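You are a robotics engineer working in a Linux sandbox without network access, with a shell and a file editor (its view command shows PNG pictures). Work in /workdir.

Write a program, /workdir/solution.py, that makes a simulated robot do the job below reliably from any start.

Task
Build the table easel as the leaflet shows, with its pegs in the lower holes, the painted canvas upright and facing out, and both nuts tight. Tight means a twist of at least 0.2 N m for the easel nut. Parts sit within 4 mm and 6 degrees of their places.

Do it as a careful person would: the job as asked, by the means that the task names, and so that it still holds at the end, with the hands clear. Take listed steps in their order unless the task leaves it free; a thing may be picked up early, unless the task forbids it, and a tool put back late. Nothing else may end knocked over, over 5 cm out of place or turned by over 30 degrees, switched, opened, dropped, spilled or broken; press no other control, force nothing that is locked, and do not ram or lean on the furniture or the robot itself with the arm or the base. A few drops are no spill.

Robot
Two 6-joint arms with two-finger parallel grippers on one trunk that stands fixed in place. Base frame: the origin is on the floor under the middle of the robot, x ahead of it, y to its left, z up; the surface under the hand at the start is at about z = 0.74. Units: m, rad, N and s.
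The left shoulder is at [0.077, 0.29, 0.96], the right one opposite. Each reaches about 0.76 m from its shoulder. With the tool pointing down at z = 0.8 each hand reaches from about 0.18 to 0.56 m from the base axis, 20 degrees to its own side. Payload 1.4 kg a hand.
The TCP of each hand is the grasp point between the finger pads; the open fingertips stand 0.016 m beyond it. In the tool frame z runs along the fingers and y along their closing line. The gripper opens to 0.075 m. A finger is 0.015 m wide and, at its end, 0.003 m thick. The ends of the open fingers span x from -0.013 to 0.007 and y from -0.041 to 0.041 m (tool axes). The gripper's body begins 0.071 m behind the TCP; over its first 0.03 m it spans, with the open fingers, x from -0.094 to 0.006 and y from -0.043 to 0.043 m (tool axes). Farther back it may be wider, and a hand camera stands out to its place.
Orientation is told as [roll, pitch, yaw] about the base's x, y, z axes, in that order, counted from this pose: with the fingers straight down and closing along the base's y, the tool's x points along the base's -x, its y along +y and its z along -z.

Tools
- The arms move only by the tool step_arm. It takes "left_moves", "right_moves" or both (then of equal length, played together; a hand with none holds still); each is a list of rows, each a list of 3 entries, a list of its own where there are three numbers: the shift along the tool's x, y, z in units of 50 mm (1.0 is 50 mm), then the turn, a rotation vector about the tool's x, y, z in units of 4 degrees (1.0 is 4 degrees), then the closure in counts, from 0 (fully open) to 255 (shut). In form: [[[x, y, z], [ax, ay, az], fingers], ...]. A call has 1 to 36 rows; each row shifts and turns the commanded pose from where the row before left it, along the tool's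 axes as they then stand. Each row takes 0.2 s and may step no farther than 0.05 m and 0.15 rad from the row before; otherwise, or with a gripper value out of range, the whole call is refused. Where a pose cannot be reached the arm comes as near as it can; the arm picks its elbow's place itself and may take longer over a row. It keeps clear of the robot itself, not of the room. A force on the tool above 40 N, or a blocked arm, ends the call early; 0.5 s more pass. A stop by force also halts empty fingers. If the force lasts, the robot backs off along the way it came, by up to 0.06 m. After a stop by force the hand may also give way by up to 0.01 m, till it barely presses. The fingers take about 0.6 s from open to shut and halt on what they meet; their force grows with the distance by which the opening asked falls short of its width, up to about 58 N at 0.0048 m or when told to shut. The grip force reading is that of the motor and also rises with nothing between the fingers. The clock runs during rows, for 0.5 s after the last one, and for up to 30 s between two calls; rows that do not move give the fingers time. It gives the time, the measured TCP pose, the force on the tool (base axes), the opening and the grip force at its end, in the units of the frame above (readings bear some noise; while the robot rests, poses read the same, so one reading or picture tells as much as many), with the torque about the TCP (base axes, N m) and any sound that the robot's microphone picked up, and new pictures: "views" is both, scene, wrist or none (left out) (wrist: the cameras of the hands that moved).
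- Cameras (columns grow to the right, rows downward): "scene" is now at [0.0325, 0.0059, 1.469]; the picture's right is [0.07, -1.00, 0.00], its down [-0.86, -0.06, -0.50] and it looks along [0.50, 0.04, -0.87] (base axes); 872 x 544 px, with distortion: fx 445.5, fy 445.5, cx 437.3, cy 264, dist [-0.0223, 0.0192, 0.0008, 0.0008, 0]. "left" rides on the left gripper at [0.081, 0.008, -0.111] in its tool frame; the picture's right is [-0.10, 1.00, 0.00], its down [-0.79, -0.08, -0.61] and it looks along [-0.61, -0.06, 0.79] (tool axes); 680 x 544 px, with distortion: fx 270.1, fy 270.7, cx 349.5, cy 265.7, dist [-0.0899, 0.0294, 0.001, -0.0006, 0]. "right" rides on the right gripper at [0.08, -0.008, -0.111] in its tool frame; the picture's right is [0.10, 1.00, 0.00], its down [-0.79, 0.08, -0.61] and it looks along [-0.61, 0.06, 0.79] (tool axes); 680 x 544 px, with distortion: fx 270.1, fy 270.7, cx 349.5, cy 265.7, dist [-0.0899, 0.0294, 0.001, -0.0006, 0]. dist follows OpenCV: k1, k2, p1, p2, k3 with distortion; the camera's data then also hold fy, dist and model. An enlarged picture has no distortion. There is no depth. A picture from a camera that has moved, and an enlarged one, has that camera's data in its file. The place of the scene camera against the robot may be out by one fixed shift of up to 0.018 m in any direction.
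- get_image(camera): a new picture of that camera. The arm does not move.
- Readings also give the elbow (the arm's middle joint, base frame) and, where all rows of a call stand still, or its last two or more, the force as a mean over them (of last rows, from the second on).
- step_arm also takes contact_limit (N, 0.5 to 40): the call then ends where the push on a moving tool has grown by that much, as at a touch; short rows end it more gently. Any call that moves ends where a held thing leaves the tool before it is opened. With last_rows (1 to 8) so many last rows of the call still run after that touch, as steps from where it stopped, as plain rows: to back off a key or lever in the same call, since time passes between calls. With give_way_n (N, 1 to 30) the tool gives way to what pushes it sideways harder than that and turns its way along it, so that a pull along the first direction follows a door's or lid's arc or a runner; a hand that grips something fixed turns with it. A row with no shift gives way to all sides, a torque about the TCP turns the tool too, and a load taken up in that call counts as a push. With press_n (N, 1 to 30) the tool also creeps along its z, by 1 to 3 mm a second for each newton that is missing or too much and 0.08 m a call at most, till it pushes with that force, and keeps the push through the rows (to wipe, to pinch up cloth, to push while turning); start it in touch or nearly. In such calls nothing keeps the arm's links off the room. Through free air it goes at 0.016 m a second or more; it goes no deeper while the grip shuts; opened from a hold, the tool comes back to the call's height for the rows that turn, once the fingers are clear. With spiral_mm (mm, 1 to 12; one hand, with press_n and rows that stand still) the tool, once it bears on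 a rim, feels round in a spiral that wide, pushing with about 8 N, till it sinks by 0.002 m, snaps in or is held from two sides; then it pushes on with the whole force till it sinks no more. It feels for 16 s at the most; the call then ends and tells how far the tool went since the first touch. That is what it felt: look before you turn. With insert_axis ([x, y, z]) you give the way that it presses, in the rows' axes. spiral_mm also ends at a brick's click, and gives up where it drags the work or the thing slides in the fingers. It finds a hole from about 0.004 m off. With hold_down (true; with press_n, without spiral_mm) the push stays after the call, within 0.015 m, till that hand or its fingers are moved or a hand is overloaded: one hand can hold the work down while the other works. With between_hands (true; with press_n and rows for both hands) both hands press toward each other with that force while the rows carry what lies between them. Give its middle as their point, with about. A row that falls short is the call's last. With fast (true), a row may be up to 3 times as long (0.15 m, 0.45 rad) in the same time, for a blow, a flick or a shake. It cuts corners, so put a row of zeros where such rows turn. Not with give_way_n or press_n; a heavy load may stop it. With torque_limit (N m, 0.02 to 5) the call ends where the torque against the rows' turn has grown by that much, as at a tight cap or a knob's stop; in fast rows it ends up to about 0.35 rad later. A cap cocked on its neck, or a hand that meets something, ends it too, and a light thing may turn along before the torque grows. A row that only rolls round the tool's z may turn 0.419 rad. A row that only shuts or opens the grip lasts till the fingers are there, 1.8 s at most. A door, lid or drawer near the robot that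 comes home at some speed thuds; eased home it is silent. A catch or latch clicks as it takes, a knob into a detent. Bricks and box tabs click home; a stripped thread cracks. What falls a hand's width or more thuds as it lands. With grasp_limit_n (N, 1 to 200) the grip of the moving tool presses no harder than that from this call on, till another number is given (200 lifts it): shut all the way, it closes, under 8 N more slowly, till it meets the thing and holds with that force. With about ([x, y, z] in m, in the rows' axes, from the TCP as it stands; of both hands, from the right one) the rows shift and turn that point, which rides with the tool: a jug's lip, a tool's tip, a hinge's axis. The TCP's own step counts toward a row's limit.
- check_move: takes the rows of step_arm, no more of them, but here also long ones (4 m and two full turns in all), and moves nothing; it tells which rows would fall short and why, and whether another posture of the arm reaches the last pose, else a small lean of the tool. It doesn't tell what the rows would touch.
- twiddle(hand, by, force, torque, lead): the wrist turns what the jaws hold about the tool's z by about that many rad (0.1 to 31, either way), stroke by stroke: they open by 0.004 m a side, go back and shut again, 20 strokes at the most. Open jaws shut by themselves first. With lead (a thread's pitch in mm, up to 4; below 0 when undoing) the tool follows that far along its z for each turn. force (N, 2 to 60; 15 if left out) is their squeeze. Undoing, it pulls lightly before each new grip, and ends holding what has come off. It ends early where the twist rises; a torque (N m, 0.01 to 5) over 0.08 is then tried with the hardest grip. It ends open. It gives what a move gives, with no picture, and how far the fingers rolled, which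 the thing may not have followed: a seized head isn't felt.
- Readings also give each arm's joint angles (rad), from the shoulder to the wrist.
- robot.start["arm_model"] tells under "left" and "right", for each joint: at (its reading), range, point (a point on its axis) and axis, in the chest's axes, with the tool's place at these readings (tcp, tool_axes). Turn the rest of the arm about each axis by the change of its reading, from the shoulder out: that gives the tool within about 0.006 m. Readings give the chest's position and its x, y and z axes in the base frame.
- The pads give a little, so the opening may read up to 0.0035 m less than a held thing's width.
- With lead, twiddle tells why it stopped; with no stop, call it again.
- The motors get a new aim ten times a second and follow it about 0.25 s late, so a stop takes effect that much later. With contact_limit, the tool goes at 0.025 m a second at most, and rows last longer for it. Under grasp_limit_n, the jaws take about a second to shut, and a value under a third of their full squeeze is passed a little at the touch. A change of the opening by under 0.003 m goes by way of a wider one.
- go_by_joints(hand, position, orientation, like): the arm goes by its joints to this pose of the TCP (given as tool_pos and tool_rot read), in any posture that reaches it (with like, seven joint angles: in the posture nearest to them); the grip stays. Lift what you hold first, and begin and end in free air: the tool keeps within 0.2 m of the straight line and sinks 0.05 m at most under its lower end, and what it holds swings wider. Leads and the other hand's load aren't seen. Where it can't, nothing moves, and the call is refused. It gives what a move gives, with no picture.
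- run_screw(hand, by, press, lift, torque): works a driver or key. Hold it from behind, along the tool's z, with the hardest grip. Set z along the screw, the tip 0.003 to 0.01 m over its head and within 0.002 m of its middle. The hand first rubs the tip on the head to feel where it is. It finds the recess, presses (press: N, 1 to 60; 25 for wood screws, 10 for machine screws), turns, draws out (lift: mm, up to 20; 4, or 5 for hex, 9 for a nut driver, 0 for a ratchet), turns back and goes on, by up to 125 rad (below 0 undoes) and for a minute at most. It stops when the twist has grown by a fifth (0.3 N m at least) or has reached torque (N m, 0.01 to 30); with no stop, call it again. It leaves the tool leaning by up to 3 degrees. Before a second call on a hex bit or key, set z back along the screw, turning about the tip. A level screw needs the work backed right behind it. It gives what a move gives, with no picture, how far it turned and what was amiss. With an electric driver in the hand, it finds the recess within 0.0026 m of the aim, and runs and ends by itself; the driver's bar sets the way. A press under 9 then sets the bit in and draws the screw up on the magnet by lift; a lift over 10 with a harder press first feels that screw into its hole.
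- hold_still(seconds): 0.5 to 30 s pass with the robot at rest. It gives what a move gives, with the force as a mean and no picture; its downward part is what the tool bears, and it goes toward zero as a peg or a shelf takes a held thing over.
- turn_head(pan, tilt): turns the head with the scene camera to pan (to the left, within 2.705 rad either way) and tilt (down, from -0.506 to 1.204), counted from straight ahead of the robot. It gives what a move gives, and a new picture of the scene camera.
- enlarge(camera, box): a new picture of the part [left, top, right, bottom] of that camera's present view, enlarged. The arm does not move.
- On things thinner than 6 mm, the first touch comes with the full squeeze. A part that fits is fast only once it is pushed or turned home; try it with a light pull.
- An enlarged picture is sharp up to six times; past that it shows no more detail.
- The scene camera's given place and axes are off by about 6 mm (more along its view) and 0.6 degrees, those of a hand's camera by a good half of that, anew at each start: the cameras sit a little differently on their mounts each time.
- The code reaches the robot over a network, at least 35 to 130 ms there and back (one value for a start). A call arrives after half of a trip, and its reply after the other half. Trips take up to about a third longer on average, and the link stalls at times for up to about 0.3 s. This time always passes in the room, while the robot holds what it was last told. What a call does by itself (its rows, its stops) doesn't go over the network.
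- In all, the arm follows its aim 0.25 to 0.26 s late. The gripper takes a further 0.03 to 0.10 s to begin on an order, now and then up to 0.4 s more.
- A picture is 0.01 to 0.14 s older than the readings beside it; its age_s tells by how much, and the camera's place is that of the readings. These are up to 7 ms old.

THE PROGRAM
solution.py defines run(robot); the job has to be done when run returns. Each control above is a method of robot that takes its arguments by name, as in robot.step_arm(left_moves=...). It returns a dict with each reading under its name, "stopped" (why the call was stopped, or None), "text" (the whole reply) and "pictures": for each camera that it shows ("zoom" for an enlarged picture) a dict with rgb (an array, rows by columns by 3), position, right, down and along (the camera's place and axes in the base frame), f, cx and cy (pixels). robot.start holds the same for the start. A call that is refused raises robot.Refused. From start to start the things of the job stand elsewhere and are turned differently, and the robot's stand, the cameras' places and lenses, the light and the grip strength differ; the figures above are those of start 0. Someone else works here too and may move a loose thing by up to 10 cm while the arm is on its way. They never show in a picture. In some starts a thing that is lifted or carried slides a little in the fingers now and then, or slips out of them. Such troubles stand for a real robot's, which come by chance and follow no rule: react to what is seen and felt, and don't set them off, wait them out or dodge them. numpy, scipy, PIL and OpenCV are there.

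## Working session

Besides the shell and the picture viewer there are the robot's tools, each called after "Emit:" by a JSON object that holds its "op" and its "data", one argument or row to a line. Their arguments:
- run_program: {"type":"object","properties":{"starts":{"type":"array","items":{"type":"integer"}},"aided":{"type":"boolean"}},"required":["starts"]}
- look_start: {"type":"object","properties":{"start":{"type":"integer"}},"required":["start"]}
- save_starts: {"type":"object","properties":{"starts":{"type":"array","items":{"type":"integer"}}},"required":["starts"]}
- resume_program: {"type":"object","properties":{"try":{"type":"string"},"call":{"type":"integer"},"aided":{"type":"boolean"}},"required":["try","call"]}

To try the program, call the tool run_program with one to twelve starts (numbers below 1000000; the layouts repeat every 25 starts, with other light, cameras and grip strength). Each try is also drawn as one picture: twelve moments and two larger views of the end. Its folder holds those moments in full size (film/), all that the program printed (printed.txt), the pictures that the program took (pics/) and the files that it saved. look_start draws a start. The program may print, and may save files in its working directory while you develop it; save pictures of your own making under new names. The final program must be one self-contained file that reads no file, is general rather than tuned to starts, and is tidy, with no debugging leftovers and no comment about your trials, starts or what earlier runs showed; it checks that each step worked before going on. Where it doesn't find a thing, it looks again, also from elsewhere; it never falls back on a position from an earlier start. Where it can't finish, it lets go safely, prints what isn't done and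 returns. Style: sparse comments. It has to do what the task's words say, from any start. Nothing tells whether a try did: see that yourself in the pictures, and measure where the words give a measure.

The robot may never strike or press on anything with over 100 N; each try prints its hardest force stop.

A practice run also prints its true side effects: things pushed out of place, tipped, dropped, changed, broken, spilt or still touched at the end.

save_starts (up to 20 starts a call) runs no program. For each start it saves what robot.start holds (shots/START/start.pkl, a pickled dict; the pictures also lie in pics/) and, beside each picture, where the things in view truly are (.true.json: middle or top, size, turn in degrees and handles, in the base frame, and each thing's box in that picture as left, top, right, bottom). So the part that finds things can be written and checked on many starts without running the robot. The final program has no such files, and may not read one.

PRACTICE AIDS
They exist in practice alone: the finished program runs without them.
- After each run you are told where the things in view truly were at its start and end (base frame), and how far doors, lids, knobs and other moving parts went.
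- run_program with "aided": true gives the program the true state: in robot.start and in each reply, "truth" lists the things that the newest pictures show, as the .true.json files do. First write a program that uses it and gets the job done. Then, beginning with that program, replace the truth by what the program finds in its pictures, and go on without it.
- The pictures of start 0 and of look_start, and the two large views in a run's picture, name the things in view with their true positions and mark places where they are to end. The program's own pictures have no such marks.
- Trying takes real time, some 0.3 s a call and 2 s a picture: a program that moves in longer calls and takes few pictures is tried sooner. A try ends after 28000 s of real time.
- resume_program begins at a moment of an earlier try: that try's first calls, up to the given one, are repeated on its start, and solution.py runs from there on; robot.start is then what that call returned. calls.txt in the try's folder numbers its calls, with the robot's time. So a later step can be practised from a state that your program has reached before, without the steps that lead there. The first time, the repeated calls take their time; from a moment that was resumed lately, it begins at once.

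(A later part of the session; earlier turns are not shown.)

Emit:
{"op": "run_program", "data": {
  "starts": [100,102,104,106,108,110,111,113,116,117,120,122]
}}

```text
start 100: the program ran to its end; ended at 1099 s after 653 calls; force stops 0; side effects: none; picture: runs/042_start100/film.png
truly, at the start (base frame, m): easel cross rail middle [0.596, 0.052, 0.749], turned 14.0 degrees; easel foot middle [0.489, -0.385, 0.77], turned -3.0 degrees; easel upright middle [0.349, 0.362, 0.76], turned 1.0 degrees; ledge peg middle [0.377, -0.238, 0.752], turned -91.0 degrees; easel foot middle [0.415, -0.073, 0.771], turned 37.0 degrees; easel upright middle [0.399, 0.363, 0.76], turned 1.0 degrees; ledge peg middle [0.376, -0.293, 0.752], turned -91.0 degrees; easel ledge middle [0.661, 0.233, 0.75], turned 89.0 degrees; painted canvas middle [0.609, -0.213, 0.81], turned -91.0 degrees; easel head rail middle [0.507, 0.275, 0.757], turned 32.0 degrees; easel nut middle [0.579, -0.338, 0.75], turned -72.0 degrees; easel nut middle [0.304, -0.184, 0.747], turned 134.0 degrees; canvas board middle [0.491, -0.211, 0.758], turned -91.0 degrees; upright board middle [0.474, 0.364, 0.747], turned -89.0 degrees
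truly, at the end (base frame, m): easel cross rail middle [0.415, 0.108, 0.749], turned 26.0 degrees; easel foot middle [0.378, 0.048, 0.766], turned 26.0 degrees; easel upright middle [0.486, 0.101, 0.877], turned 26.0 degrees; ledge peg middle [0.496, 0.079, 0.825], turned 29.0 degrees; easel foot middle [0.486, 0.1, 0.766], turned 26.0 degrees; easel upright middle [0.378, 0.049, 0.877], turned 26.0 degrees; ledge peg middle [0.387, 0.03, 0.825], turned 30.0 degrees; easel ledge middle [0.569, 0.596, 0.75], turned 99.0 degrees; painted canvas middle [0.609, -0.213, 0.81], turned -91.0 degrees; easel head rail middle [0.483, 0.272, 0.757], turned 41.0 degrees; easel nut middle [0.579, -0.338, 0.75], turned -72.0 degrees; easel nut middle [0.304, -0.184, 0.747], turned 134.0 degrees; green rag middle [0.423, -0.643, 0.758], its own corners [[0.356, -0.705, 0.743], [0.392, -0.633, 0.741], [0.452, -0.515, 0.741], [0.413, -0.69, 0.744]], 27% lying open; upright board middle [0.436, 0.354, 0.747], turned -79.0 degrees
~~~^^^^^^^^^^^^^^^^^^
  File "/workdir/dev/handle.py", line 219, in approach
    raise Trouble('the %s lies otherwise than it seemed' % part.kind)
arm.Trouble: the ledge lies otherwise than it seemed

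end 653 1099 s sim, 1896 s real

start 102: the program ran to its end; ended at 1865 s after 1476 calls; force stops 0; side effects: none; picture: runs/042_start102/film.png
truly, at the start (base frame, m): easel cross rail middle [0.441, 0.044, 0.749], turned 9.0 degrees; easel foot middle [0.535, -0.077, 0.766], turned 68.0 degrees; easel upright middle [0.358, 0.288, 0.76], turned 4.0 degrees; ledge peg middle [0.361, -0.295, 0.752], turned -87.0 degrees; easel foot middle [0.539, -0.386, 0.771], turned -176.0 degrees; easel upright middle [0.408, 0.292, 0.76], turned 4.0 degrees; ledge peg middle [0.364, -0.35, 0.752], turned -87.0 degrees; easel ledge middle [0.543, 0.408, 0.756], turned 167.0 degrees; painted canvas middle [0.59, -0.252, 0.81], turned -87.0 degrees; easel head rail middle [0.633, 0.219, 0.754], turned 166.0 degrees; easel nut middle [0.406, -0.062, 0.747], turned -17.0 degrees; canvas board middle [0.472, -0.259, 0.758], turned -87.0 degrees; upright board middle [0.482, 0.297, 0.747], turned -86.0 degrees
truly, at the end (base frame, m): easel cross rail middle [0.45, 0.085, 0.749], turned 25.0 degrees; easel foot middle [0.519, 0.075, 0.766], turned 24.0 degrees; easel upright middle [0.519, 0.076, 0.877], turned 24.0 degrees; easel foot middle [0.412, 0.025, 0.766], turned 25.0 degrees; easel upright middle [0.411, 0.025, 0.877], turned 25.0 degrees; easel ledge middle [0.472, 0.036, 0.841], turned 25.0 degrees; painted canvas middle [0.466, 0.042, 0.909], turned 26.0 degrees; easel head rail middle [0.459, 0.062, 0.976], turned 25.0 degrees; easel nut middle [0.438, 0.291, 0.753], turned 83.0 degrees; easel nut middle [0.683, -0.228, 0.747], turned 168.0 degrees; upright board middle [0.482, 0.297, 0.747], turned -86.0 degrees; green rag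 middle [0.423, -0.693, 0.758], its own corners [[0.356, -0.754, 0.743], [0.392, -0.682, 0.741], [0.453, -0.565, 0.741], [0.414, -0.74, 0.744]], 27% lying open
end 1476 1865 s sim, 3601 s real

start 104: the program ran to its end; ended at 1495 s after 930 calls; force stops 0; side effects: none; picture: runs/042_start104/film.png
truly, at the start (base frame, m): easel cross rail middle [0.543, 0.031, 0.749], turned 57.0 degrees; easel foot middle [0.388, -0.153, 0.772], turned -95.0 degrees; easel upright middle [0.276, 0.332, 0.76], turned -1.0 degrees; ledge peg middle [0.313, -0.272, 0.752], turned -95.0 degrees; easel foot middle [0.383, -0.218, 0.772], turned -95.0 degrees; easel upright middle [0.326, 0.332, 0.76], turned -1.0 degrees; ledge peg middle [0.309, -0.326, 0.752], turned -95.0 degrees; easel ledge middle [0.445, 0.38, 0.764], turned 95.0 degrees; painted canvas middle [0.546, -0.261, 0.81], turned -95.0 degrees; easel head rail middle [0.582, 0.353, 0.751], turned -61.0 degrees; easel nut middle [0.489, -0.314, 0.753], turned -49.0 degrees; easel nut middle [0.429, -0.039, 0.747], turned -89.0 degrees; canvas board middle [0.428, -0.251, 0.758], turned -95.0 degrees; upright board middle [0.401, 0.331, 0.747], turned -91.0 degrees
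truly, at the end (base frame, m): easel cross rail middle [0.391, 0.184, 0.749], turned 65.0 degrees; easel foot middle [0.4, 0.114, 0.766], turned 66.0 degrees; easel upright middle [0.427, 0.361, 0.888], turned -13.0 degrees; ledge peg middle [0.492, 0.307, 0.793], turned 52.0 degrees; easel foot middle [0.459, 0.254, 0.787], turned -17.0 degrees; easel upright middle [0.486, 0.362, 0.784], turned -15.0 degrees; ledge peg middle [0.435, 0.308, 0.899], turned 99.0 degrees; easel ledge middle [0.463, 0.326, 0.845], turned -4.0 degrees; painted canvas middle [0.482, 0.397, 0.821], turned 0.0 degrees; easel head rail middle [0.468, 0.465, 0.83], turned 1.0 degrees; easel nut middle [0.493, 0.485, 0.772], turned 175.0 degrees; easel nut middle [0.247, -0.036, 0.747], turned 36.0 degrees; green rag middle [0.373, -0.693, 0.758], its own corners [[0.306, -0.755, 0.743], [0.342, -0.683, 0.741], [0.402, -0.565, 0.741], [0.363, -0.74, 0.744]], 27% lying open; upright board middle [0.368, 0.411, 0.747], turned -89.0 degrees
h
    path = self.path(poses)
  File "/workdir/dev/arm.py", line 222, in path
    raise Trouble('a move of the %s arm is out of reach' % self.name)
arm.Trouble: a move of the left arm is out of reach

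end 930 1495 s sim, 2459 s real

start 106: the program ran to its end; ended at 1862 s after 1200 calls; force stops 0; side effects: easel nut2 is still touched; picture: runs/042_start106/film.png
truly, at the start (base frame, m): easel cross rail middle [0.459, -0.067, 0.749], turned -85.0 degrees; easel foot middle [0.661, -0.069, 0.766], turned -29.0 degrees; easel upright middle [0.417, 0.214, 0.76], turned -3.0 degrees; ledge peg middle [0.417, -0.375, 0.752], turned -90.0 degrees; easel foot middle [0.556, -0.567, 0.766], turned 90.0 degrees; easel upright middle [0.467, 0.212, 0.76], turned -3.0 degrees; ledge peg middle [0.417, -0.43, 0.752], turned -90.0 degrees; easel ledge middle [0.533, -0.023, 0.75], turned 91.0 degrees; painted canvas middle [0.648, -0.345, 0.81], turned -90.0 degrees; easel head rail middle [0.709, 0.147, 0.755], turned 105.0 degrees; easel nut middle [0.529, -0.169, 0.747], turned 128.0 degrees; easel nut middle [0.529, -0.25, 0.753], turned 140.0 degrees; canvas board middle [0.53, -0.345, 0.758], turned -90.0 degrees; upright board middle [0.542, 0.208, 0.747], turned -93.0 degrees
truly, at the end (base frame, m): easel cross rail middle [0.458, -0.016, 0.749], turned -165.0 degrees; easel foot middle [0.41, -0.068, 0.766], turned 15.0 degrees; ledge peg middle [0.415, -0.089, 0.825], turned 20.0 degrees; easel foot middle [0.526, -0.037, 0.766], turned 15.0 degrees; easel upright middle [0.41, -0.069, 0.877], turned 15.0 degrees; easel ledge middle [0.472, -0.069, 0.841], turned 15.0 degrees; painted canvas middle [0.469, -0.061, 0.909], turned 16.0 degrees; easel head rail middle [0.466, -0.042, 0.976], turned 16.0 degrees; easel nut middle [0.516, -0.149, 0.747], turned 101.0 degrees; easel nut middle [0.516, -0.007, 1.016],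 turned -138.0 degrees; upright board middle [0.535, 0.224, 0.747], turned -87.0 degrees; canvas board middle [0.483, -0.318, 0.758], turned -62.0 degrees
end 1200 1862 s sim, 3600 s real

start 108: the program ran to its end; ended at 1104 s after 749 calls; force stops 0; side effects: none; picture: runs/042_start108/film.png
truly, at the start (base frame, m): easel cross rail middle [0.63, 0.023, 0.749], turned 127.0 degrees; easel foot middle [0.456, -0.137, 0.77], turned -41.0 degrees; easel upright middle [0.355, 0.273, 0.76], turned 3.0 degrees; ledge peg middle [0.367, -0.325, 0.752], turned -90.0 degrees; easel foot middle [0.496, -0.302, 0.772], turned 122.0 degrees; easel upright middle [0.405, 0.275, 0.76], turned 3.0 degrees; ledge peg middle [0.367, -0.38, 0.752], turned -90.0 degrees; easel ledge middle [0.416, 0.013, 0.75], turned -21.0 degrees; painted canvas middle [0.598, -0.295, 0.81], turned -90.0 degrees; easel head rail middle [0.598, 0.376, 0.755], turned 32.0 degrees; easel nut middle [0.311, -0.297, 0.747], turned -59.0 degrees; easel nut middle [0.54, -0.501, 0.747], turned -74.0 degrees; canvas board middle [0.48, -0.295, 0.758], turned -90.0 degrees; upright board middle [0.48, 0.279, 0.747], turned -87.0 degrees
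truly, at the end (base frame, m): easel cross rail middle [0.665, -0.271, 0.749], turned 101.0 degrees; easel foot middle [0.642, -0.341, 0.77], turned -76.0 degrees; easel upright middle [0.664, -0.439, 0.819], turned -82.0 degrees; ledge peg middle [0.608, -0.302, 0.859], turned -72.0 degrees; easel foot middle [0.616, -0.219, 0.766], turned -79.0 degrees; easel upright middle [0.632, -0.335, 0.897], turned -76.0 degrees; ledge peg middle [0.63, -0.399, 0.796], turned -71.0 degrees; easel ledge middle [0.633, -0.376, 0.852], turned -78.0 degrees; painted canvas middle [0.66, -0.46, 0.851], turned -73.0 degrees; easel head rail middle [0.677, -0.497, 0.91], turned -60.0 degrees; easel nut middle [0.311, -0.297, 0.747], turned -59.0 degrees; easel nut middle [0.71, -0.54, 0.871], turned -139.0 degrees; green rag middle [0.423, -0.743, 0.758], its own corners [[0.356, -0.805, 0.743], [0.392, -0.733, 0.741], [0.452, -0.615, 0.741], [0.413, -0.79, 0.744]], 27% lying open
  r=super().call(control,**k);s.n+=1;s.t=r.get('time_s',s.t)
  File "/workdir/dev/bench.py", line 25, in call
    raise Refusal(refusal)
arm.Refusal: row 1 steps farther than a row can; nothing moved

end 731 1104 s sim, 1828 s real

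start 110: the program ran to its end; ended at 1456 s after 836 calls; force stops 6, the hardest at 40 N; side effects: none; picture: runs/042_start110/film.png
truly, at the start (base frame, m): easel cross rail middle [0.771, -0.126, 0.749], turned -93.0 degrees; easel foot middle [0.468, -0.056, 0.769], turned -142.0 degrees; easel upright middle [0.443, 0.295, 0.76], turned 2.0 degrees; ledge peg middle [0.467, -0.274, 0.752], turned -90.0 degrees; easel foot middle [0.533, -0.215, 0.772], turned -90.0 degrees; easel upright middle [0.493, 0.297, 0.76], turned 2.0 degrees; ledge peg middle [0.467, -0.329, 0.752], turned -90.0 degrees; easel ledge middle [0.563, 0.213, 0.762], turned 106.0 degrees; painted canvas middle [0.698, -0.245, 0.81], turned -90.0 degrees; easel head rail middle [0.7, 0.348, 0.758], turned 48.0 degrees; easel nut middle [0.536, 0.064, 0.747], turned 145.0 degrees; easel nut middle [0.49, -0.44, 0.747], turned -161.0 degrees; canvas board middle [0.58, -0.245, 0.758], turned -90.0 degrees; upright board middle [0.568, 0.299, 0.747], turned -88.0 degrees
truly, at the end (base frame, m): easel cross rail middle [0.76, -0.11, 0.749], turned -89.0 degrees; easel foot middle [0.471, 0.512, 0.766], turned 41.0 degrees; easel upright middle [0.443, 0.295, 0.76], turned 2.0 degrees; ledge peg middle [0.467, -0.274, 0.752], turned -90.0 degrees; easel foot middle [0.533, -0.215, 0.772], turned -90.0 degrees; easel upright middle [0.493, 0.297, 0.76], turned 2.0 degrees; ledge peg middle [0.467, -0.329, 0.752], turned -90.0 degrees; easel ledge middle [0.517, 0.547, 0.75], turned -44.0 degrees; painted canvas middle [0.698, -0.245, 0.81], turned -90.0 degrees; easel head rail middle [0.7, 0.348, 0.758], turned 48.0 degrees; easel nut middle [0.56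, 0.303, 0.753], turned 25.0 degrees; easel nut middle [0.49, -0.44, 0.747], turned -161.0 degrees
t), slot)
                ~~~~~~~~~~^^^^^^
  File "/workdir/dev/job.py", line 112, in fetch
    raise Trouble('no grasp was found for the %s' % slot.kind)
arm.Trouble: no grasp was found for the rail

end 836 1456 s sim, 1750 s real

start 111: the program ran to its end; ended at 1005 s after 626 calls; force stops 0; side effects: easel canvas on the floor; picture: runs/042_start111/film.png
truly, at the start (base frame, m): easel cross rail middle [0.551, 0.124, 0.749], turned 165.0 degrees; easel foot middle [0.507, -0.013, 0.769], turned 56.0 degrees; easel upright middle [0.448, 0.344, 0.76], turned 5.0 degrees; ledge peg middle [0.467, -0.225, 0.752], turned -90.0 degrees; easel foot middle [0.543, -0.369, 0.766], turned -87.0 degrees; easel upright middle [0.498, 0.349, 0.76], turned 5.0 degrees; ledge peg middle [0.467, -0.28, 0.752], turned -90.0 degrees; easel ledge middle [0.576, 0.355, 0.764], turned -85.0 degrees; painted canvas middle [0.698, -0.195, 0.81], turned -90.0 degrees; easel head rail middle [0.735, 0.326, 0.756], turned -178.0 degrees; easel nut middle [0.632, 0.037, 0.747], turned -71.0 degrees; upright board middle [0.573, 0.355, 0.747], turned -85.0 degrees; green rag middle [0.523, -0.643, 0.758], its own corners [[0.456, -0.705, 0.743], [0.492, -0.633, 0.741], [0.552, -0.515, 0.741], [0.513, -0.69, 0.744]], 27% lying open
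truly, at the end (base frame, m): easel cross rail middle [0.498, 0.105, 0.749], turned -155.0 degrees; easel foot middle [0.568, 0.096, 0.766], turned 25.0 degrees; easel upright middle [0.568, 0.096, 0.877], turned 25.0 degrees; easel foot middle [0.459, 0.045, 0.766], turned 25.0 degrees; easel upright middle [0.459, 0.045, 0.877], turned 25.0 degrees; easel ledge middle [0.521, 0.056, 0.841], turned 25.0 degrees; painted canvas middle [0.359, -0.116, 0.007], turned 136.0 degrees; easel head rail middle [0.735, 0.326, 0.756], turned -178.0 degrees; easel nut middle [0.507, -0.116, 0.753], turned -103.0 degrees; easel nut middle [0.768, -0.199, 0.747], turned 12.0 degrees
^^^^^^^^^^^^^^^^^^^^^^^^^^^^^
  File "/workdir/dev/arm.py", line 222, in path
    raise Trouble('a move of the %s arm is out of reach' % self.name)
arm.Trouble: a move of the left arm is out of reach

end 626 1005 s sim, 1477 s real

start 113: the program ran to its end; ended at 1861 s after 1127 calls; force stops 0; side effects: none; picture: runs/042_start113/film.png
truly, at the start (base frame, m): easel cross rail middle [0.599, 0.186, 0.749], turned -16.0 degrees; easel foot middle [0.429, 0.0, 0.77], turned 9.0 degrees; easel upright middle [0.337, 0.418, 0.76], turned 3.0 degrees; ledge peg middle [0.374, -0.182, 0.752], turned -91.0 degrees; easel foot middle [0.338, 0.177, 0.766], turned -170.0 degrees; easel upright middle [0.387, 0.42, 0.76], turned 3.0 degrees; ledge peg middle [0.373, -0.237, 0.752], turned -91.0 degrees; easel ledge middle [0.646, 0.498, 0.75], turned 86.0 degrees; painted canvas middle [0.605, -0.156, 0.81], turned -91.0 degrees; easel head rail middle [0.498, 0.503, 0.757], turned -163.0 degrees; easel nut middle [0.345, 0.026, 0.747], turned -36.0 degrees;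 easel nut middle [0.523, -0.242, 0.753], turned 172.0 degrees; upright board middle [0.462, 0.424, 0.747], turned -87.0 degrees; canvas board middle [0.487, -0.154, 0.758], turned -91.0 degrees
truly, at the end (base frame, m): easel cross rail middle [0.419, 0.161, 0.749], turned 26.0 degrees; easel foot middle [0.382, 0.101, 0.766], turned 27.0 degrees; easel upright middle [0.382, 0.101, 0.877], turned 25.0 degrees; easel foot middle [0.49, 0.153, 0.766], turned 26.0 degrees; easel upright middle [0.49, 0.153, 0.877], turned 25.0 degrees; easel ledge middle [0.443, 0.112, 0.841], turned 26.0 degrees; painted canvas middle [0.442, 0.121, 0.909], turned 26.0 degrees; easel head rail middle [0.431, 0.136, 0.977], turned 27.0 degrees; easel nut middle [0.481, 0.173, 0.992], turned -28.0 degrees; easel nut middle [0.373, 0.121, 0.992], turned -71.0 degrees; green rag middle [0.423, -0.593, 0.758], its own corners [[0.356, -0.654, 0.743], [0.392, -0.582, 0.741], [0.453, -0.465, 0.741], [0.414, -0.64, 0.744]], 27% lying open; upright board middle [0.462, 0.424, 0.747], turned -87.0 degrees
end 1127 1861 s sim, 3120 s real

start 116: the program ran to its end; ended at 741 s after 452 calls; force stops 0; side effects: none; picture: runs/042_start116/film.png
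truly, at the start (base frame, m): easel cross rail middle [0.468, -0.06, 0.749], turned -61.0 degrees; easel foot middle [0.414, -0.195, 0.766], turned 92.0 degrees; easel upright middle [0.355, 0.221, 0.76], turned -1.0 degrees; ledge peg middle [0.373, -0.393, 0.752], turned -93.0 degrees; easel foot middle [0.487, -0.426, 0.772], turned 132.0 degrees; easel upright middle [0.405, 0.22, 0.76], turned -1.0 degrees; ledge peg middle [0.37, -0.448, 0.752], turned -93.0 degrees; easel ledge middle [0.605, 0.012, 0.754], turned -87.0 degrees; painted canvas middle [0.605, -0.377, 0.81], turned -93.0 degrees; easel head rail middle [0.581, 0.296, 0.753], turned 170.0 degrees; easel nut middle [0.626, -0.129, 0.747], turned 95.0 degrees; easel nut middle [0.707, -0.184, 0.747], turned -104.0 degrees; canvas board middle [0.488, -0.37, 0.758], turned -93.0 degrees; upright board middle [0.48, 0.219, 0.747], turned -91.0 degrees
truly, at the end (base frame, m): easel cross rail middle [0.419, -0.007, 0.749], turned 9.0 degrees; easel foot middle [0.485, -0.035, 0.766], turned 10.0 degrees; easel upright middle [0.485, -0.034, 0.877], turned 10.0 degrees; ledge peg middle [0.395, -0.078, 0.747], turned -5.0 degrees; easel foot middle [0.366, -0.054, 0.766], turned 10.0 degrees; easel upright middle [0.366, -0.054, 0.877], turned 10.0 degrees; ledge peg middle [0.494, -0.116, 0.765], turned 8.0 degrees; easel ledge middle [0.605, 0.012, 0.754], turned -87.0 degrees; painted canvas middle [0.606, -0.377, 0.81], turned -93.0 degrees; easel head rail middle [0.581, 0.296, 0.753], turned 170.0 degrees; easel nut middle [0.626, -0.129, 0.747], turned 95.0 degrees; easel nut middle [0.707, -0.184, 0.747], turned -104.0 degrees; green rag middle [0.423, -0.793, 0.758], its own corners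 [[0.356, -0.854, 0.743], [0.392, -0.782, 0.741], [0.453, -0.665, 0.741], [0.414, -0.84, 0.744]], 27% lying open
ot), slot)
                ~~~~~~~~~~^^^^^^
  File "/workdir/dev/job.py", line 112, in fetch
    raise Trouble('no grasp was found for the %s' % slot.kind)
arm.Trouble: no grasp was found for the peg

end 452 733 s sim, 1134 s real

start 117: the program ran to its end; ended at 819 s after 547 calls; force stops 0; side effects: none; picture: runs/042_start117/film.png
truly, at the start (base frame, m): easel cross rail middle [0.499, 0.189, 0.749], turned 46.0 degrees; easel foot middle [0.665, 0.132, 0.766], turned -7.0 degrees; easel upright middle [0.455, 0.425, 0.76], turned 0.0 degrees; ledge peg middle [0.489, -0.175, 0.752], turned -88.0 degrees; easel foot middle [0.524, -0.017, 0.772], turned -144.0 degrees; easel upright middle [0.505, 0.425, 0.76], turned 0.0 degrees; ledge peg middle [0.491, -0.23, 0.752], turned -88.0 degrees; easel ledge middle [0.583, 0.387, 0.764], turned -74.0 degrees; painted canvas middle [0.719, -0.138, 0.81], turned -88.0 degrees; easel head rail middle [0.736, 0.415, 0.756], turned -25.0 degrees; easel nut middle [0.402, -0.155, 0.747], turned -67.0 degrees; easel nut middle [0.523, -0.3, 0.747], turned -79.0 degrees; canvas board middle [0.601, -0.142, 0.758], turned -88.0 degrees; upright board middle [0.58, 0.425, 0.747], turned -90.0 degrees
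truly, at the end (base frame, m): easel cross rail middle [0.501, 0.139, 0.749], turned 30.0 degrees; easel foot middle [0.467, 0.077, 0.766], turned 29.0 degrees; easel upright middle [0.467, 0.077, 0.877], turned 29.0 degrees; easel foot middle [0.572, 0.137, 0.766], turned 30.0 degrees; easel upright middle [0.572, 0.137, 0.877], turned 30.0 degrees; easel ledge middle [0.527, 0.092, 0.841], turned 30.0 degrees; painted canvas middle [0.719, -0.138, 0.81], turned -88.0 degrees; easel head rail middle [0.736, 0.415, 0.756], turned -25.0 degrees; easel nut middle [0.402, -0.155, 0.747], turned -67.0 degrees; easel nut middle [0.523, -0.3, 0.747], turned -79.0 degrees
, slot)
                ~~~~~~~~~~^^^^^^
  File "/workdir/dev/job.py", line 112, in fetch
    raise Trouble('no grasp was found for the %s' % slot.kind)
arm.Trouble: no grasp was found for the canvas

end 547 800 s sim, 1288 s real

start 120: the program ran to its end; ended at 1674 s after 1034 calls; force stops 0; side effects: none; picture: runs/042_start120/film.png
truly, at the start (base frame, m): easel cross rail middle [0.593, 0.006, 0.749], turned 120.0 degrees; easel foot middle [0.363, -0.128, 0.766], turned -100.0 degrees; easel upright middle [0.305, 0.275, 0.76], turned 0.0 degrees; ledge peg middle [0.317, -0.325, 0.752], turned -90.0 degrees; easel foot middle [0.444, -0.257, 0.772], turned 121.0 degrees; easel upright middle [0.355, 0.275, 0.76], turned 0.0 degrees; ledge peg middle [0.317, -0.38, 0.752], turned -90.0 degrees; easel ledge middle [0.339, 0.025, 0.75], turned 83.0 degrees; painted canvas middle [0.548, -0.295, 0.81], turned -90.0 degrees; easel head rail middle [0.53, 0.313, 0.758], turned -136.0 degrees; easel nut middle [0.364, -0.493, 0.747], turned -17.0 degrees;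 canvas board middle [0.43, -0.295, 0.758], turned -90.0 degrees; upright board middle [0.43, 0.275, 0.747], turned -90.0 degrees
truly, at the end (base frame, m): easel cross rail middle [0.424, 0.041, 0.749], turned -169.0 degrees; easel foot middle [0.49, 0.016, 0.766], turned 11.0 degrees; easel upright middle [0.374, -0.01, 0.877], turned 10.0 degrees; easel foot middle [0.373, -0.008, 0.766], turned 12.0 degrees; easel upright middle [0.491, 0.015, 0.877], turned 10.0 degrees; easel ledge middle [0.435, -0.013, 0.841], turned 12.0 degrees; painted canvas middle [0.434, -0.005, 0.909], turned 12.0 degrees; easel head rail middle [0.429, 0.012, 0.977], turned 12.0 degrees; easel nut middle [0.486, 0.035, 0.993], turned 38.0 degrees; easel nut middle [0.369, 0.01, 0.993], turned -33.0 degrees; green rag middle [0.373, -0.743, 0.758], its own corners [[0.306, -0.805, 0.743], [0.342, -0.733, 0.741], [0.402, -0.615, 0.741], [0.363, -0.79, 0.744]], 27% lying open
end 1034 1674 s sim, 2678 s real

start 122: the program ran to its end; ended at 1446 s after 905 calls; force stops 0; side effects: none; picture: runs/042_start122/film.png
truly, at the start (base frame, m): easel cross rail middle [0.406, -0.077, 0.749], turned 68.0 degrees; easel foot middle [0.454, -0.496, 0.77], turned 17.0 degrees; easel upright middle [0.355, 0.225, 0.76], turned 0.0 degrees; ledge peg middle [0.37, -0.362, 0.752], turned -88.0 degrees; easel foot middle [0.57, -0.146, 0.766], turned -94.0 degrees; easel upright middle [0.405, 0.225, 0.76], turned 0.0 degrees; ledge peg middle [0.371, -0.417, 0.752], turned -88.0 degrees; easel ledge middle [0.536, 0.262, 0.765], turned 148.0 degrees; painted canvas middle [0.599, -0.324, 0.81], turned -88.0 degrees; easel head rail middle [0.62, -0.003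, 0.747], turned 51.0 degrees; easel nut middle [0.392, -0.323, 0.753], turned 144.0 degrees; canvas board middle [0.482, -0.328, 0.758], turned -88.0 degrees; upright board middle [0.48, 0.225, 0.747], turned -90.0 degrees
truly, at the end (base frame, m): easel cross rail middle [0.422, -0.009, 0.749], turned 12.0 degrees; easel foot middle [0.371, -0.058, 0.766], turned 11.0 degrees; easel upright middle [0.644, -0.358, 0.787], turned 53.0 degrees; ledge peg middle [0.528, -0.416, 0.764], turned -2.0 degrees; easel foot middle [0.56, -0.295, 0.825], turned 54.0 degrees; easel upright middle [0.572, -0.452, 0.785], turned 53.0 degrees; ledge peg middle [0.532, -0.206, 0.747], turned -12.0 degrees; easel ledge middle [0.578, -0.382, 0.782], turned 54.0 degrees; painted canvas middle [0.691, -0.098, 0.747], turned 84.0 degrees; easel head rail middle [0.687, -0.464, 0.766], turned 54.0 degrees; easel nut middle [0.737, -0.427, 0.769], turned -123.0 degrees; easel nut middle [0.669, -0.525, 0.774], turned 53.0 degrees; green rag middle [0.423, -0.793, 0.758], its own corners [[0.356, -0.854, 0.743], [0.392, -0.782, 0.741], [0.453, -0.665, 0.741], [0.414, -0.84, 0.744]], 27% lying open
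  r=super().call(control,**k);s.n+=1;s.t=r.get('time_s',s.t)
  File "/workdir/dev/bench.py", line 25, in call
    raise Refusal(refusal)
arm.Refusal: row 1 steps farther than a row can; nothing moved

end 893 1446 s sim, 2307 s real
```

```bash
cd /workdir; cat dev/dg.sh; for s in 104 108 122; do echo "=== $s"; sed -n '/MARK done head/,$p' runs/042_start$s/log.txt | grep -v '^ ' | cut -c1-170 | head -75; done
```

```text
#!/bin/bash
# usage: dg.sh run starts...
r=$1;shift
for s in "$@"; do echo "== $s"; grep "TROUBLE\|STOPPED\|MARK done\|MARK seated\| drag \| aside \|ASTRAY\|GAVE\|meeting\|REAL\|dropped\| lost " /workdir/runs/${r}_start$s/log.txt | sed 's/ [0-9:]* cpu.*//;s/MARK done /+/;s/MARK //;s/TROUBLE /!/;s/ aside \([a-z]*\) \(.\).*/ as-\1-\2/;s/ drag \([a-z]*\) \(.\).*/ DRAG-\1-\2/;s/STOPPED step_arm stopped in row [0-9]* (\([a-z]*\) hand): \(.\{25\}\).*/STOP \2/;s/meeting \(.\).*/meeting/;s/the //g' | awk '{k=$0;sub(/^[0-9]+ [0-9]+s /,"",k); if(k==p){c++}else{if(c)printf "*%d",c+1;c=0;if(k~/^[!+]/)printf "; %s:%s %s",$1,$2,k;else printf "; %s",k};p=k}END{if(c)printf "*%d",c+1;print ""}'; done
=== 104
715 1144s MARK done head 11:23:25 cpu 108 rss 289
715 1144s fetch nut left 1.036 32 [-0.0024  0.0089  0.0197] [ 0.1053 -0.3929 -0.9135]
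725 1167s take nut [-0.3 0.9 -0.2|-0.2 0.2 -0.1]
727 1169s width 0.0244 0.0257
729 1171s feel 0.5 [-0.3 0.0 -0.2|0.1 0.4 -0.1]
729 1171s MARK holds nut 11:23:57 cpu 109 rss 289
730 1175s STOPPED step_arm stopped in row 12 (left hand): the held thing left the tool; the commanded pose is now the measured one
730 1175s SOUND ['heard: thud']
730 1175s TROUBLE the nut slipped out of the fingers
730 1175s MARK trouble 11:24:03 cpu 110 rss 289
733 1177s dropped nut [ 0.3076 -0.0361  0.9414]
735 1178s relocate True [0.4299 0.1022 0.7398] 0.4519
735 1178s MARK recovered 11:24:08 cpu 110 rss 289
744 1191s found [('nut', array([0.261 , 0.014 , 0.7495]))] missing []
744 1191s fetch nut left 2.036 16 [-0.0142  0.      0.0168] [ 0.766   0.     -0.6428]
751 1212s take nut [-1.0 -0.6 -1.2|-0.1 0.0 -0.2]
753 1214s width 0 0.0257
756 1217s TROUBLE the fingers missed the nut
756 1217s MARK trouble 11:24:53 cpu 114 rss 289
760 1221s relocate True [0.4299 0.1023 0.7399] 0.451
760 1221s MARK recovered 11:24:58 cpu 114 rss 289
769 1234s found [('nut', array([ 0.2468, -0.0242,  0.7605]))] missing []
769 1234s fetch nut left 2.062 16 [-0.0137  0.0037  0.0168] [ 0.7399 -0.1983 -0.6428]
774 1255s TROUBLE the nut lies otherwise than it seemed
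774 1255s MARK trouble 11:25:39 cpu 118 rss 289
775 1255s relocate True [0.4299 0.1024 0.7399] 0.4495
775 1255s MARK recovered 11:25:41 cpu 119 rss 289
775 1255s fetch nut right 2.383 15 [-0.01    0.01    0.0168] [ 0.5417 -0.5417 -0.6428]
785 1287s take nut [0.7 1.2 -0.7|-0.3 0.1 0.0]
787 1289s width 0.0248 0.0257
789 1291s feel 0.5 [-0.2 0.1 -0.5|0.2 -0.1 -0.4]
789 1291s MARK holds nut 11:26:24 cpu 121 rss 289
789 1291s TROUBLE a move of the right arm is out of reach
789 1291s MARK trouble 11:26:24 cpu 121 rss 289
792 1293s relocate True [0.43   0.1022 0.7399] 0.4504
796 1310s feel 0.5 [0.1 -0.0 -0.1|0.1 0.0 -0.1]
800 1314s down [2.2 -0.6 1.0|0.0 -0.6 -0.1]
804 1318s MARK recovered 11:27:19 cpu 129 rss 289
804 1318s fetch nut left 1.087 32 [0.     0.0092 0.0197] [-0.     -0.4067 -0.9135]
814 1348s take nut [-0.2 0.7 -1.0|-0.0 0.1 -0.0]
816 1350s width 0.0248 0.0257
818 1352s feel 0.5 [-0.1 -0.0 -0.3|-0.2 0.2 0.1]
818 1352s MARK holds nut 11:27:58 cpu 131 rss 289
821 1360s feel 0.5 [0.1 -0.0 -0.1|-0.1 -0.1 0.1]
822 1360s vantage 3.116 1.344 9
826 1371s MARK over nut 11:28:32 cpu 132 rss 289
829 1372s seen [-2.5 4.7 12.5|-1.1 -0.2 1.9] 0
833 1375s seen [-1.5 -2.0 11.7|0.5 -0.3 -0.3] 0
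836 1376s seen [0.1 -0.5 13.5|-0.0 -0.0 -0.4] 0
842 1384s shove 6.1 1.5 0 [0.2 -0.1 5.7|0.1 0.1 -0.0] [-2.5  1.2 -0.6]
847 1394s relocate False [0.4294 0.1025 0.7399] 0.4492
849 1394s height [124.1563 -57.5776  18.7472] [ 64.5049 -57.8936   1.4054] 0 3
849 1394s pulled 0.0045 [64.5 -57.9 2.5|15.6 -19.2 -161.8] [ 1.4 -1.  -0.9]
856 1404s seen [7.3 5.5 9.7|2.4 -3.3 0.2] 1
857 1404s relocate False [0.4294 0.1025 0.7399] 0.4491
866 1409s seen [4.8 1.2 9.2|1.7 -1.5 -0.6] 0
872 1413s seen [5.0 3.1 9.7|1.3 -1.7 0.3] 1
873 1413s relocate False [0.4289 0.1057 0.7399] 0.4685
881 1418s seen [4.4 4.2 11.8|1.9 -3.5 0.2] 1
882 1418s relocate False [0.4288 0.1057 0.7399] 0.4683
898 1434s shove 6.1 1.5 0 [3.0 5.1 7.9|1.2 -1.3 0.1] [-3.2  2.8  3.5]
904 1443s relocate False [0.4783 0.0765 0.7415] 0.7142
907 1443s height [59.5196  2.4364 21.9087] [ 13.7333 -13.3901   5.7304] 2 1
907 1443s pulled 0.0045 [11.0 -11.2 9.2|0.9 -4.5 -172.7] [-0.1 -1.3 -3.8]
909 1452s TROUBLE a move of the left arm is out of reach
909 1452s MARK trouble 11:32:16 cpu 139 rss 289
911 1454s TROUBLE a move of the left arm is out of reach
911 1454s MARK trouble 11:32:20 cpu 139 rss 289
913 1456s TROUBLE a move of the left arm is out of reach
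913 1456s MARK trouble 11:32:25 cpu 139 rss 289
915 1458s TROUBLE a move of the left arm is out of reach
915 1458s MARK trouble 11:32:29 cpu 139 rss 289
915 1458s Traceback (most recent call last):
arm.Trouble: a move of the left arm is out of reach

=== 108
626 948s MARK done head 11:18:34 cpu 82 rss 227
626 948s fetch nut right 1.895 42 [-0.0137  0.0037  0.0168] [ 0.7399 -0.1983 -0.6428]
640 978s take nut [0.9 -0.7 -0.3|0.1 -0.1 -0.0]
642 979s width 0.0248 0.0257
644 981s feel 0.5 [-0.0 -0.1 -0.3|-0.0 -0.5 0.2]
644 981s MARK holds nut 11:19:09 cpu 83 rss 227
648 995s feel 0.5 [0.1 -0.0 -0.1|-0.0 -0.1 0.1]
649 995s vantage 6.016 1.003 45
653 1006s MARK over nut 11:19:52 cpu 86 rss 227
657 1009s seen [2.0 0.4 13.9|0.3 -0.3 0.2] 0
662 1012s seen [-0.2 -0.5 9.0|-0.0 0.2 -0.1] 0
671 1021s shove 6.1 1.5 0 [-0.4 0.4 8.0|0.2 -0.2 0.1] [-3.9 -2.2  0.1]
676 1025s relocate True [0.4287 0.0515 0.7399] 0.3399
678 1025s height [59.6188  3.2927 26.8674] [-1.7765  1.1101 12.5387] 2 1
678 1025s pulled 0.0045 [-1.7 1.1 8.1|-1.0 0.2 -89.9] [-0.9 -2.8 -2.5]
684 1033s seen [5.6 -0.1 14.6|0.4 0.0 2.0] 0
689 1036s seen [-0.7 0.3 9.6|0.0 0.2 -0.3] 0
696 1043s shove 6.1 1.5 0 [-0.9 1.6 8.2|0.4 -0.1 0.3] [-4.7 -1.9  0.3]
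697 1046s TROUBLE the right arm was stopped: out of reach
697 1046s MARK trouble 11:21:29 cpu 88 rss 227
699 1048s TROUBLE row 1 steps farther than a row can; nothing moved
699 1048s MARK trouble 11:21:33 cpu 88 rss 227
701 1050s TROUBLE row 1 steps farther than a row can; nothing moved
701 1050s MARK trouble 11:21:36 cpu 88 rss 227
703 1052s TROUBLE row 1 steps farther than a row can; nothing moved
703 1052s MARK trouble 11:21:40 cpu 88 rss 227
705 1054s TROUBLE row 1 steps farther than a row can; nothing moved
705 1054s MARK trouble 11:21:44 cpu 88 rss 227
707 1055s TROUBLE row 1 steps farther than a row can; nothing moved
707 1055s MARK trouble 11:21:47 cpu 88 rss 227
709 1057s TROUBLE row 1 steps farther than a row can; nothing moved
709 1057s MARK trouble 11:21:50 cpu 88 rss 227
711 1059s TROUBLE row 1 steps farther than a row can; nothing moved
711 1059s MARK trouble 11:21:53 cpu 89 rss 227
711 1059s Traceback (most recent call last):
Refused: row 1 steps farther than a row can; nothing moved

During handling of the above exception, another exception occurred:

Traceback (most recent call last):
arm.Refusal: row 1 steps farther than a row can; nothing moved

711 1059s MARK failed 11:21:53 cpu 89 rss 227
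719 1077s STOPPED step_arm stopped in row 6 (right hand): the force on the tool changed by as much as was asked; the commanded pose now lies on the row's line, as far alo
731 1104s GAVE UP
=== 122
546 885s MARK done head 11:16:18 cpu 78 rss 227
546 885s fetch nut right 1.64 40 [-0.0066 -0.0115  0.0178] [ 0.3473  0.6016 -0.7193]
559 917s take nut [-0.3 -0.4 -0.1|0.1 -0.2 0.0]
561 918s width 0.0241 0.0257
563 920s feel 0.5 [-0.4 0.2 -0.2|-0.2 -0.2 0.1]
563 920s MARK holds nut 11:16:52 cpu 80 rss 227
567 932s feel 0.5 [-0.1 0.0 0.1|-0.0 0.1 0.0]
568 932s vantage 6.969 1.018 45
571 942s MARK over nut 11:17:22 cpu 82 rss 227
574 944s seen [-0.2 0.9 12.0|0.0 0.6 0.1] 0
579 947s seen [0.1 -0.6 13.1|-0.0 -0.0 0.4] 0
582 951s shove 6.1 1.5 0 [-0.7 1.1 5.9|0.3 0.1 0.0] [-4.9 -2.1  0.5]
586 956s height [60.3195  1.649  18.8759] [0.5337 0.0827 6.8547] 3 0
586 956s pulled 0.0045 [0.5 0.1 8.0|-0.4 0.3 -91.0] [ 0.9 -0.2 -1. ]
589 959s MARK started 11:18:00 cpu 84 rss 227
589 959s twirl left 2.293 [-0.7431  0.     -0.6691]
590 961s TROUBLE the right arm was stopped: out of reach
590 961s MARK trouble 11:18:02 cpu 84 rss 227
597 968s TROUBLE the right arm was stopped: out of reach
597 968s MARK trouble 11:18:09 cpu 84 rss 227
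607 988s relocate True [ 0.4201 -0.0091  0.7398] 0.1802
607 988s MARK recovered 11:18:26 cpu 84 rss 227
607 988s twirl left 2.293 [-0.7431  0.     -0.6691]
612 994s height [60.2401  1.2609 18.9297] [ 0.2439 -0.6744  7.2811] 3 0
619 1003s height [60.123   1.4357 18.8432] [ 0.1281 -0.5051  7.2237] 2 0
622 1011s stroke -2.292 0.0244
627 1018s height [60.0626  1.4607 18.3178] [ 0.0724 -0.4243  6.7142] 2 0
630 1024s stroke -2.287 0.0248
635 1032s height [60.0017  1.5076 17.8767] [ 0.0355 -0.3662  6.2721] 2 0
638 1040s stroke -2.289 0.0248
643 1047s height [59.9494  1.5827 17.5711] [ 0.0049 -0.3012  5.9708] 2 0
646 1056s stroke -2.287 0.0241
651 1063s height [59.9481  1.3706 17.272 ] [ 0.0033 -0.382   5.6566] 2 0
654 1071s stroke -2.285 0.0248
659 1078s height [59.9293  1.2013 16.9138] [-0.0057 -0.4423  5.2772] 2 0
662 1087s stroke -2.289 0.0248
667 1094s height [59.8874  1.1655 16.5668] [-0.029  -0.438   4.9256] 2 0
670 1102s stroke -2.285 0.0244
675 1110s height [59.8374  1.1874 16.204 ] [-0.057  -0.401   4.5655] 2 0
678 1118s stroke -2.289 0.0251
683 1126s height [59.7339  0.9923 15.7517] [-0.1018 -0.4489  4.0901] 2 0
687 1133s stroke -2.284 0.0248
692 1140s height [59.6791  1.0181 15.503 ] [-0.1347 -0.4288  3.8395] 2 0
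695 1148s stroke -2.289 0.0248
700 1156s height [59.6055  1.1616 15.2908] [-0.1758 -0.3341  3.6512] 2 0
705 1167s stroke -2.288 0.0251
710 1174s height [59.4329  1.3934 14.932 ] [-0.2638 -0.1793  3.3143] 2 0
715 1184s stroke -2.287 0.0244
720 1191s height [59.4299  1.2964 14.654 ] [-0.269  -0.1973  3.0269] 2 0
723 1199s stroke -2.29 0.0248
728 1206s height [59.3305  1.086  14.1549] [-0.3173 -0.2585  2.5108] 2 0
732 1216s stroke -2.285 0.0248
737 1223s height [59.2919  1.0508 14.3694] [-0.3387 -0.2842  2.7183] 2 0
741 1232s stroke -2.281 0.0244
746 1239s height [59.3953  0.9121 14.5615] [-0.2935 -0.3576  2.8901] 2 0
749 1246s STOPPED step_arm stopped in row 11 (left hand): the torque grew by the amount asked; the commanded pose is now the measured one
749 1246s stroke -1.288 0.0248
749 1246s MARK seated 11:25:36 cpu 89 rss 227
752 1249s steady right 1.138 [ 0.     -0.0354  0.0229] [ 0.     0.5   -0.866]
760 1266s take foot [-0.3 -1.1 0.4|0.4 -0.2 0.0]
764 1270s presses [-0.3 -0.1 0.9|0.0 0.1 0.0] [-1.3 -0.6  6.4] 0.0314
769 1275s height [59.5368  0.9282 13.3241] [-0.1662 -0.3839  1.5452] 2 0
773 1279s twist 0.1955 -8.039 [ 0.9 -3.1  1.7] [0.0941 1.0796 1.6892]
774 1281s twist 0.1803 -10.29 [ 1.7 -2.   0.7] [-0.1631  0.7372  1.8735]
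775 1282s twist 0.1828 -12.43 [ 1.1 -2.2  0.3] [-0.0358  0.5145  1.5861]
776 1283s twist 0.2715 -14.82 [ 1.5 -3.7  1.4] [0.2148 0.3319 1.7098]
777 1284s twist 0.2589 -17.05 [ 1.4 -2.4  0.4] [-0.0073 -0.0827  1.7307]
778 1286s twist 0.3088 -19.46 [ 2.7 -2.6 -0.1] [ 0.0309 -0.2255  1.8351]
779 1287s twist 0.3454 -21.97 [ 2.4 -3.6  0.3] [-0.0721 -0.031   1.8858]
780 1288s twist 0.3697 -24.56 [ 1.9 -3.4 -0.3] [ 0.064  -0.1195  1.9181]
781 1289s twist 0.3696 -26.89 [ 2.  -3.3  0.7] [ 0.008  -0.0503  1.9064]
782 1290s twist 0.4291 -29.08 [ 1.  -3.9  0.7] [ 0.1778 -0.5689  1.889 ]
783 1292s twist 0.466 -31.42 [ 1.9 -3.5  0.5] [ 0.3347 -0.6401  1.9111]
792 1302s MARK done nut 11:27:24 cpu 90 rss 227
792 1302s fetch nut right 1.449 7 [-0.0102 -0.0059  0.0188] [ 0.509   0.2939 -0.809 ]
```

```bash
cd /workdir; for s in 100 102 104 106 108 110 111 113 116 117 120 122; do echo "=== $s: $(grep -E 'MARK (done|prepared)' runs/042_start$s/log.txt | awk '{printf "%s:%s ", $5,$2}')"; grep -E 'TROUBLE|dropped' runs/042_start$s/log.txt | cut -c1-110 | head -12; done
```

```text
=== 100: 10:55:43:73s rail:315s foot:360s foot:420s upright:477s upright:531s peg:613s peg:710s 
514 835s TROUBLE a part is not where it was
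539 878s TROUBLE the ledge lies otherwise than it seemed
544 883s TROUBLE a part is not where it was
593 991s TROUBLE the ledge lies otherwise than it seemed
594 991s TROUBLE no grasp was found for the ledge
619 1040s TROUBLE a part is not where it was
644 1080s TROUBLE the ledge lies otherwise than it seemed
649 1085s TROUBLE the ledge lies otherwise than it seemed
=== 102: 10:55:49:114s rail:254s foot:293s foot:366s upright:437s upright:499s peg:652s peg:836s ledge:958s canvas:1076s head:1258s 
746 1146s TROUBLE the head slipped out of the fingers
749 1149s dropped head [0.5345 0.2299 0.9944]
1264 1658s TROUBLE the nut does not take the thread
1459 1830s TROUBLE a move of the left arm is out of reach
=== 104: 10:55:01:79s rail:148s foot:236s foot:296s upright:360s upright:410s peg:533s peg:649s ledge:780s canvas:852s head:1144s 
408 686s TROUBLE the ledge slipped out of the fingers
411 688s dropped ledge [0.3959 0.4543 0.809 ]
522 877s TROUBLE the head lies otherwise than it seemed
614 1009s TROUBLE the head does not go home
730 1175s TROUBLE the nut slipped out of the fingers
733 1177s dropped nut [ 0.3076 -0.0361  0.9414]
756 1217s TROUBLE the fingers missed the nut
774 1255s TROUBLE the nut lies otherwise than it seemed
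789 1291s TROUBLE a move of the right arm is out of reach
909 1452s TROUBLE a move of the left arm is out of reach
911 1454s TROUBLE a move of the left arm is out of reach
913 1456s TROUBLE a move of the left arm is out of reach
=== 106: 10:54:56:74s rail:341s foot:440s foot:504s upright:573s upright:635s peg:742s peg:852s ledge:939s canvas:1104s head:1820s 
910 1467s TROUBLE the head does not go in
1051 1644s TROUBLE the head does not go in
=== 108: 10:55:19:72s rail:196s foot:260s foot:344s upright:397s upright:452s peg:552s peg:627s ledge:718s canvas:872s head:948s 
537 812s TROUBLE the fingers did not get around the canvas
697 1046s TROUBLE the right arm was stopped: out of reach
699 1048s TROUBLE row 1 steps farther than a row can; nothing moved
701 1050s TROUBLE row 1 steps farther than a row can; nothing moved
703 1052s TROUBLE row 1 steps farther than a row can; nothing moved
705 1054s TROUBLE row 1 steps farther than a row can; nothing moved
707 1055s TROUBLE row 1 steps farther than a row can; nothing moved
709 1057s TROUBLE row 1 steps farther than a row can; nothing moved
711 1059s TROUBLE row 1 steps farther than a row can; nothing moved
=== 110: 10:55:41:71s 
222 404s TROUBLE the right arm was stopped: stopped in row 5 (right hand): the force on the tool passed its li
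328 585s TROUBLE the right arm was stopped: stopped in row 7 (right hand): the force on the tool passed its li
343 602s TROUBLE the right arm was stopped: stopped in row 7 (right hand): the force on the tool passed its li
391 678s TROUBLE the right arm was stopped: stopped in row 5 (right hand): the force on the tool passed its li
406 696s TROUBLE the right arm was stopped: stopped in row 5 (right hand): the force on the tool passed its li
451 768s TROUBLE the right arm was stopped: stopped in row 5 (right hand): the force on the tool passed its li
640 1088s TROUBLE no grasp was found for the rail
836 1456s TROUBLE no grasp was found for the rail
=== 111: 10:56:14:109s rail:237s foot:277s foot:343s upright:414s upright:477s peg:566s peg:648s ledge:775s 
594 959s TROUBLE a move of the left arm is out of reach
597 961s TROUBLE a move of the left arm is out of reach
600 963s TROUBLE a move of the left arm is out of reach
603 966s TROUBLE a move of the left arm is out of reach
606 968s TROUBLE a move of the left arm is out of reach
609 970s TROUBLE a move of the left arm is out of reach
612 972s TROUBLE a move of the left arm is out of reach
615 975s TROUBLE a move of the left arm is out of reach
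=== 113: 10:54:56:74s rail:306s foot:346s foot:378s upright:421s upright:474s peg:571s peg:685s ledge:775s canvas:904s head:1020s nut:1441s nut:1840s 
=== 116: 10:55:49:72s rail:104s foot:160s foot:217s upright:293s upright:360s 
251 437s TROUBLE the peg does not go home
300 494s TROUBLE the peg has not stayed in its place
322 535s TROUBLE a part is not where it was
380 612s TROUBLE the peg has not stayed in its place
401 655s TROUBLE a part is not where it was
434 721s TROUBLE no grasp was found for the peg
444 733s TROUBLE no grasp was found for the peg
451 733s TROUBLE no grasp was found for the peg
=== 117: 10:55:28:75s rail:253s foot:322s foot:359s upright:404s upright:457s peg:551s peg:628s ledge:772s 
66 135s TROUBLE a part is not where it was
411 658s TROUBLE the ledge lies otherwise than it seemed
491 772s TROUBLE no grasp was found for the canvas
504 800s TROUBLE no grasp was found for the canvas
511 800s TROUBLE no grasp was found for the canvas
518 800s TROUBLE no grasp was found for the canvas
525 800s TROUBLE no grasp was found for the canvas
532 800s TROUBLE no grasp was found for the canvas
539 800s TROUBLE no grasp was found for the canvas
546 800s TROUBLE no grasp was found for the canvas
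=== 120: 10:56:34:106s rail:229s foot:279s foot:359s upright:411s upright:455s peg:572s peg:674s ledge:752s canvas:825s head:922s nut:1310s nut:1653s 
=== 122: 10:55:42:86s rail:180s foot:239s foot:301s upright:359s upright:424s peg:510s peg:585s ledge:711s canvas:806s head:885s nut:1302s 
590 961s TROUBLE the right arm was stopped: out of reach
597 968s TROUBLE the right arm was stopped: out of reach
850 1380s TROUBLE the right arm was stopped: out of reach
854 1384s TROUBLE row 1 steps farther than a row can; nothing moved
857 1386s TROUBLE row 1 steps farther than a row can; nothing moved
860 1389s TROUBLE row 1 steps farther than a row can; nothing moved
863 1392s TROUBLE row 1 steps farther than a row can; nothing moved
866 1395s TROUBLE row 1 steps farther than a row can; nothing moved
869 1397s TROUBLE row 1 steps farther than a row can; nothing moved
872 1400s TROUBLE row 1 steps farther than a row can; nothing moved
```

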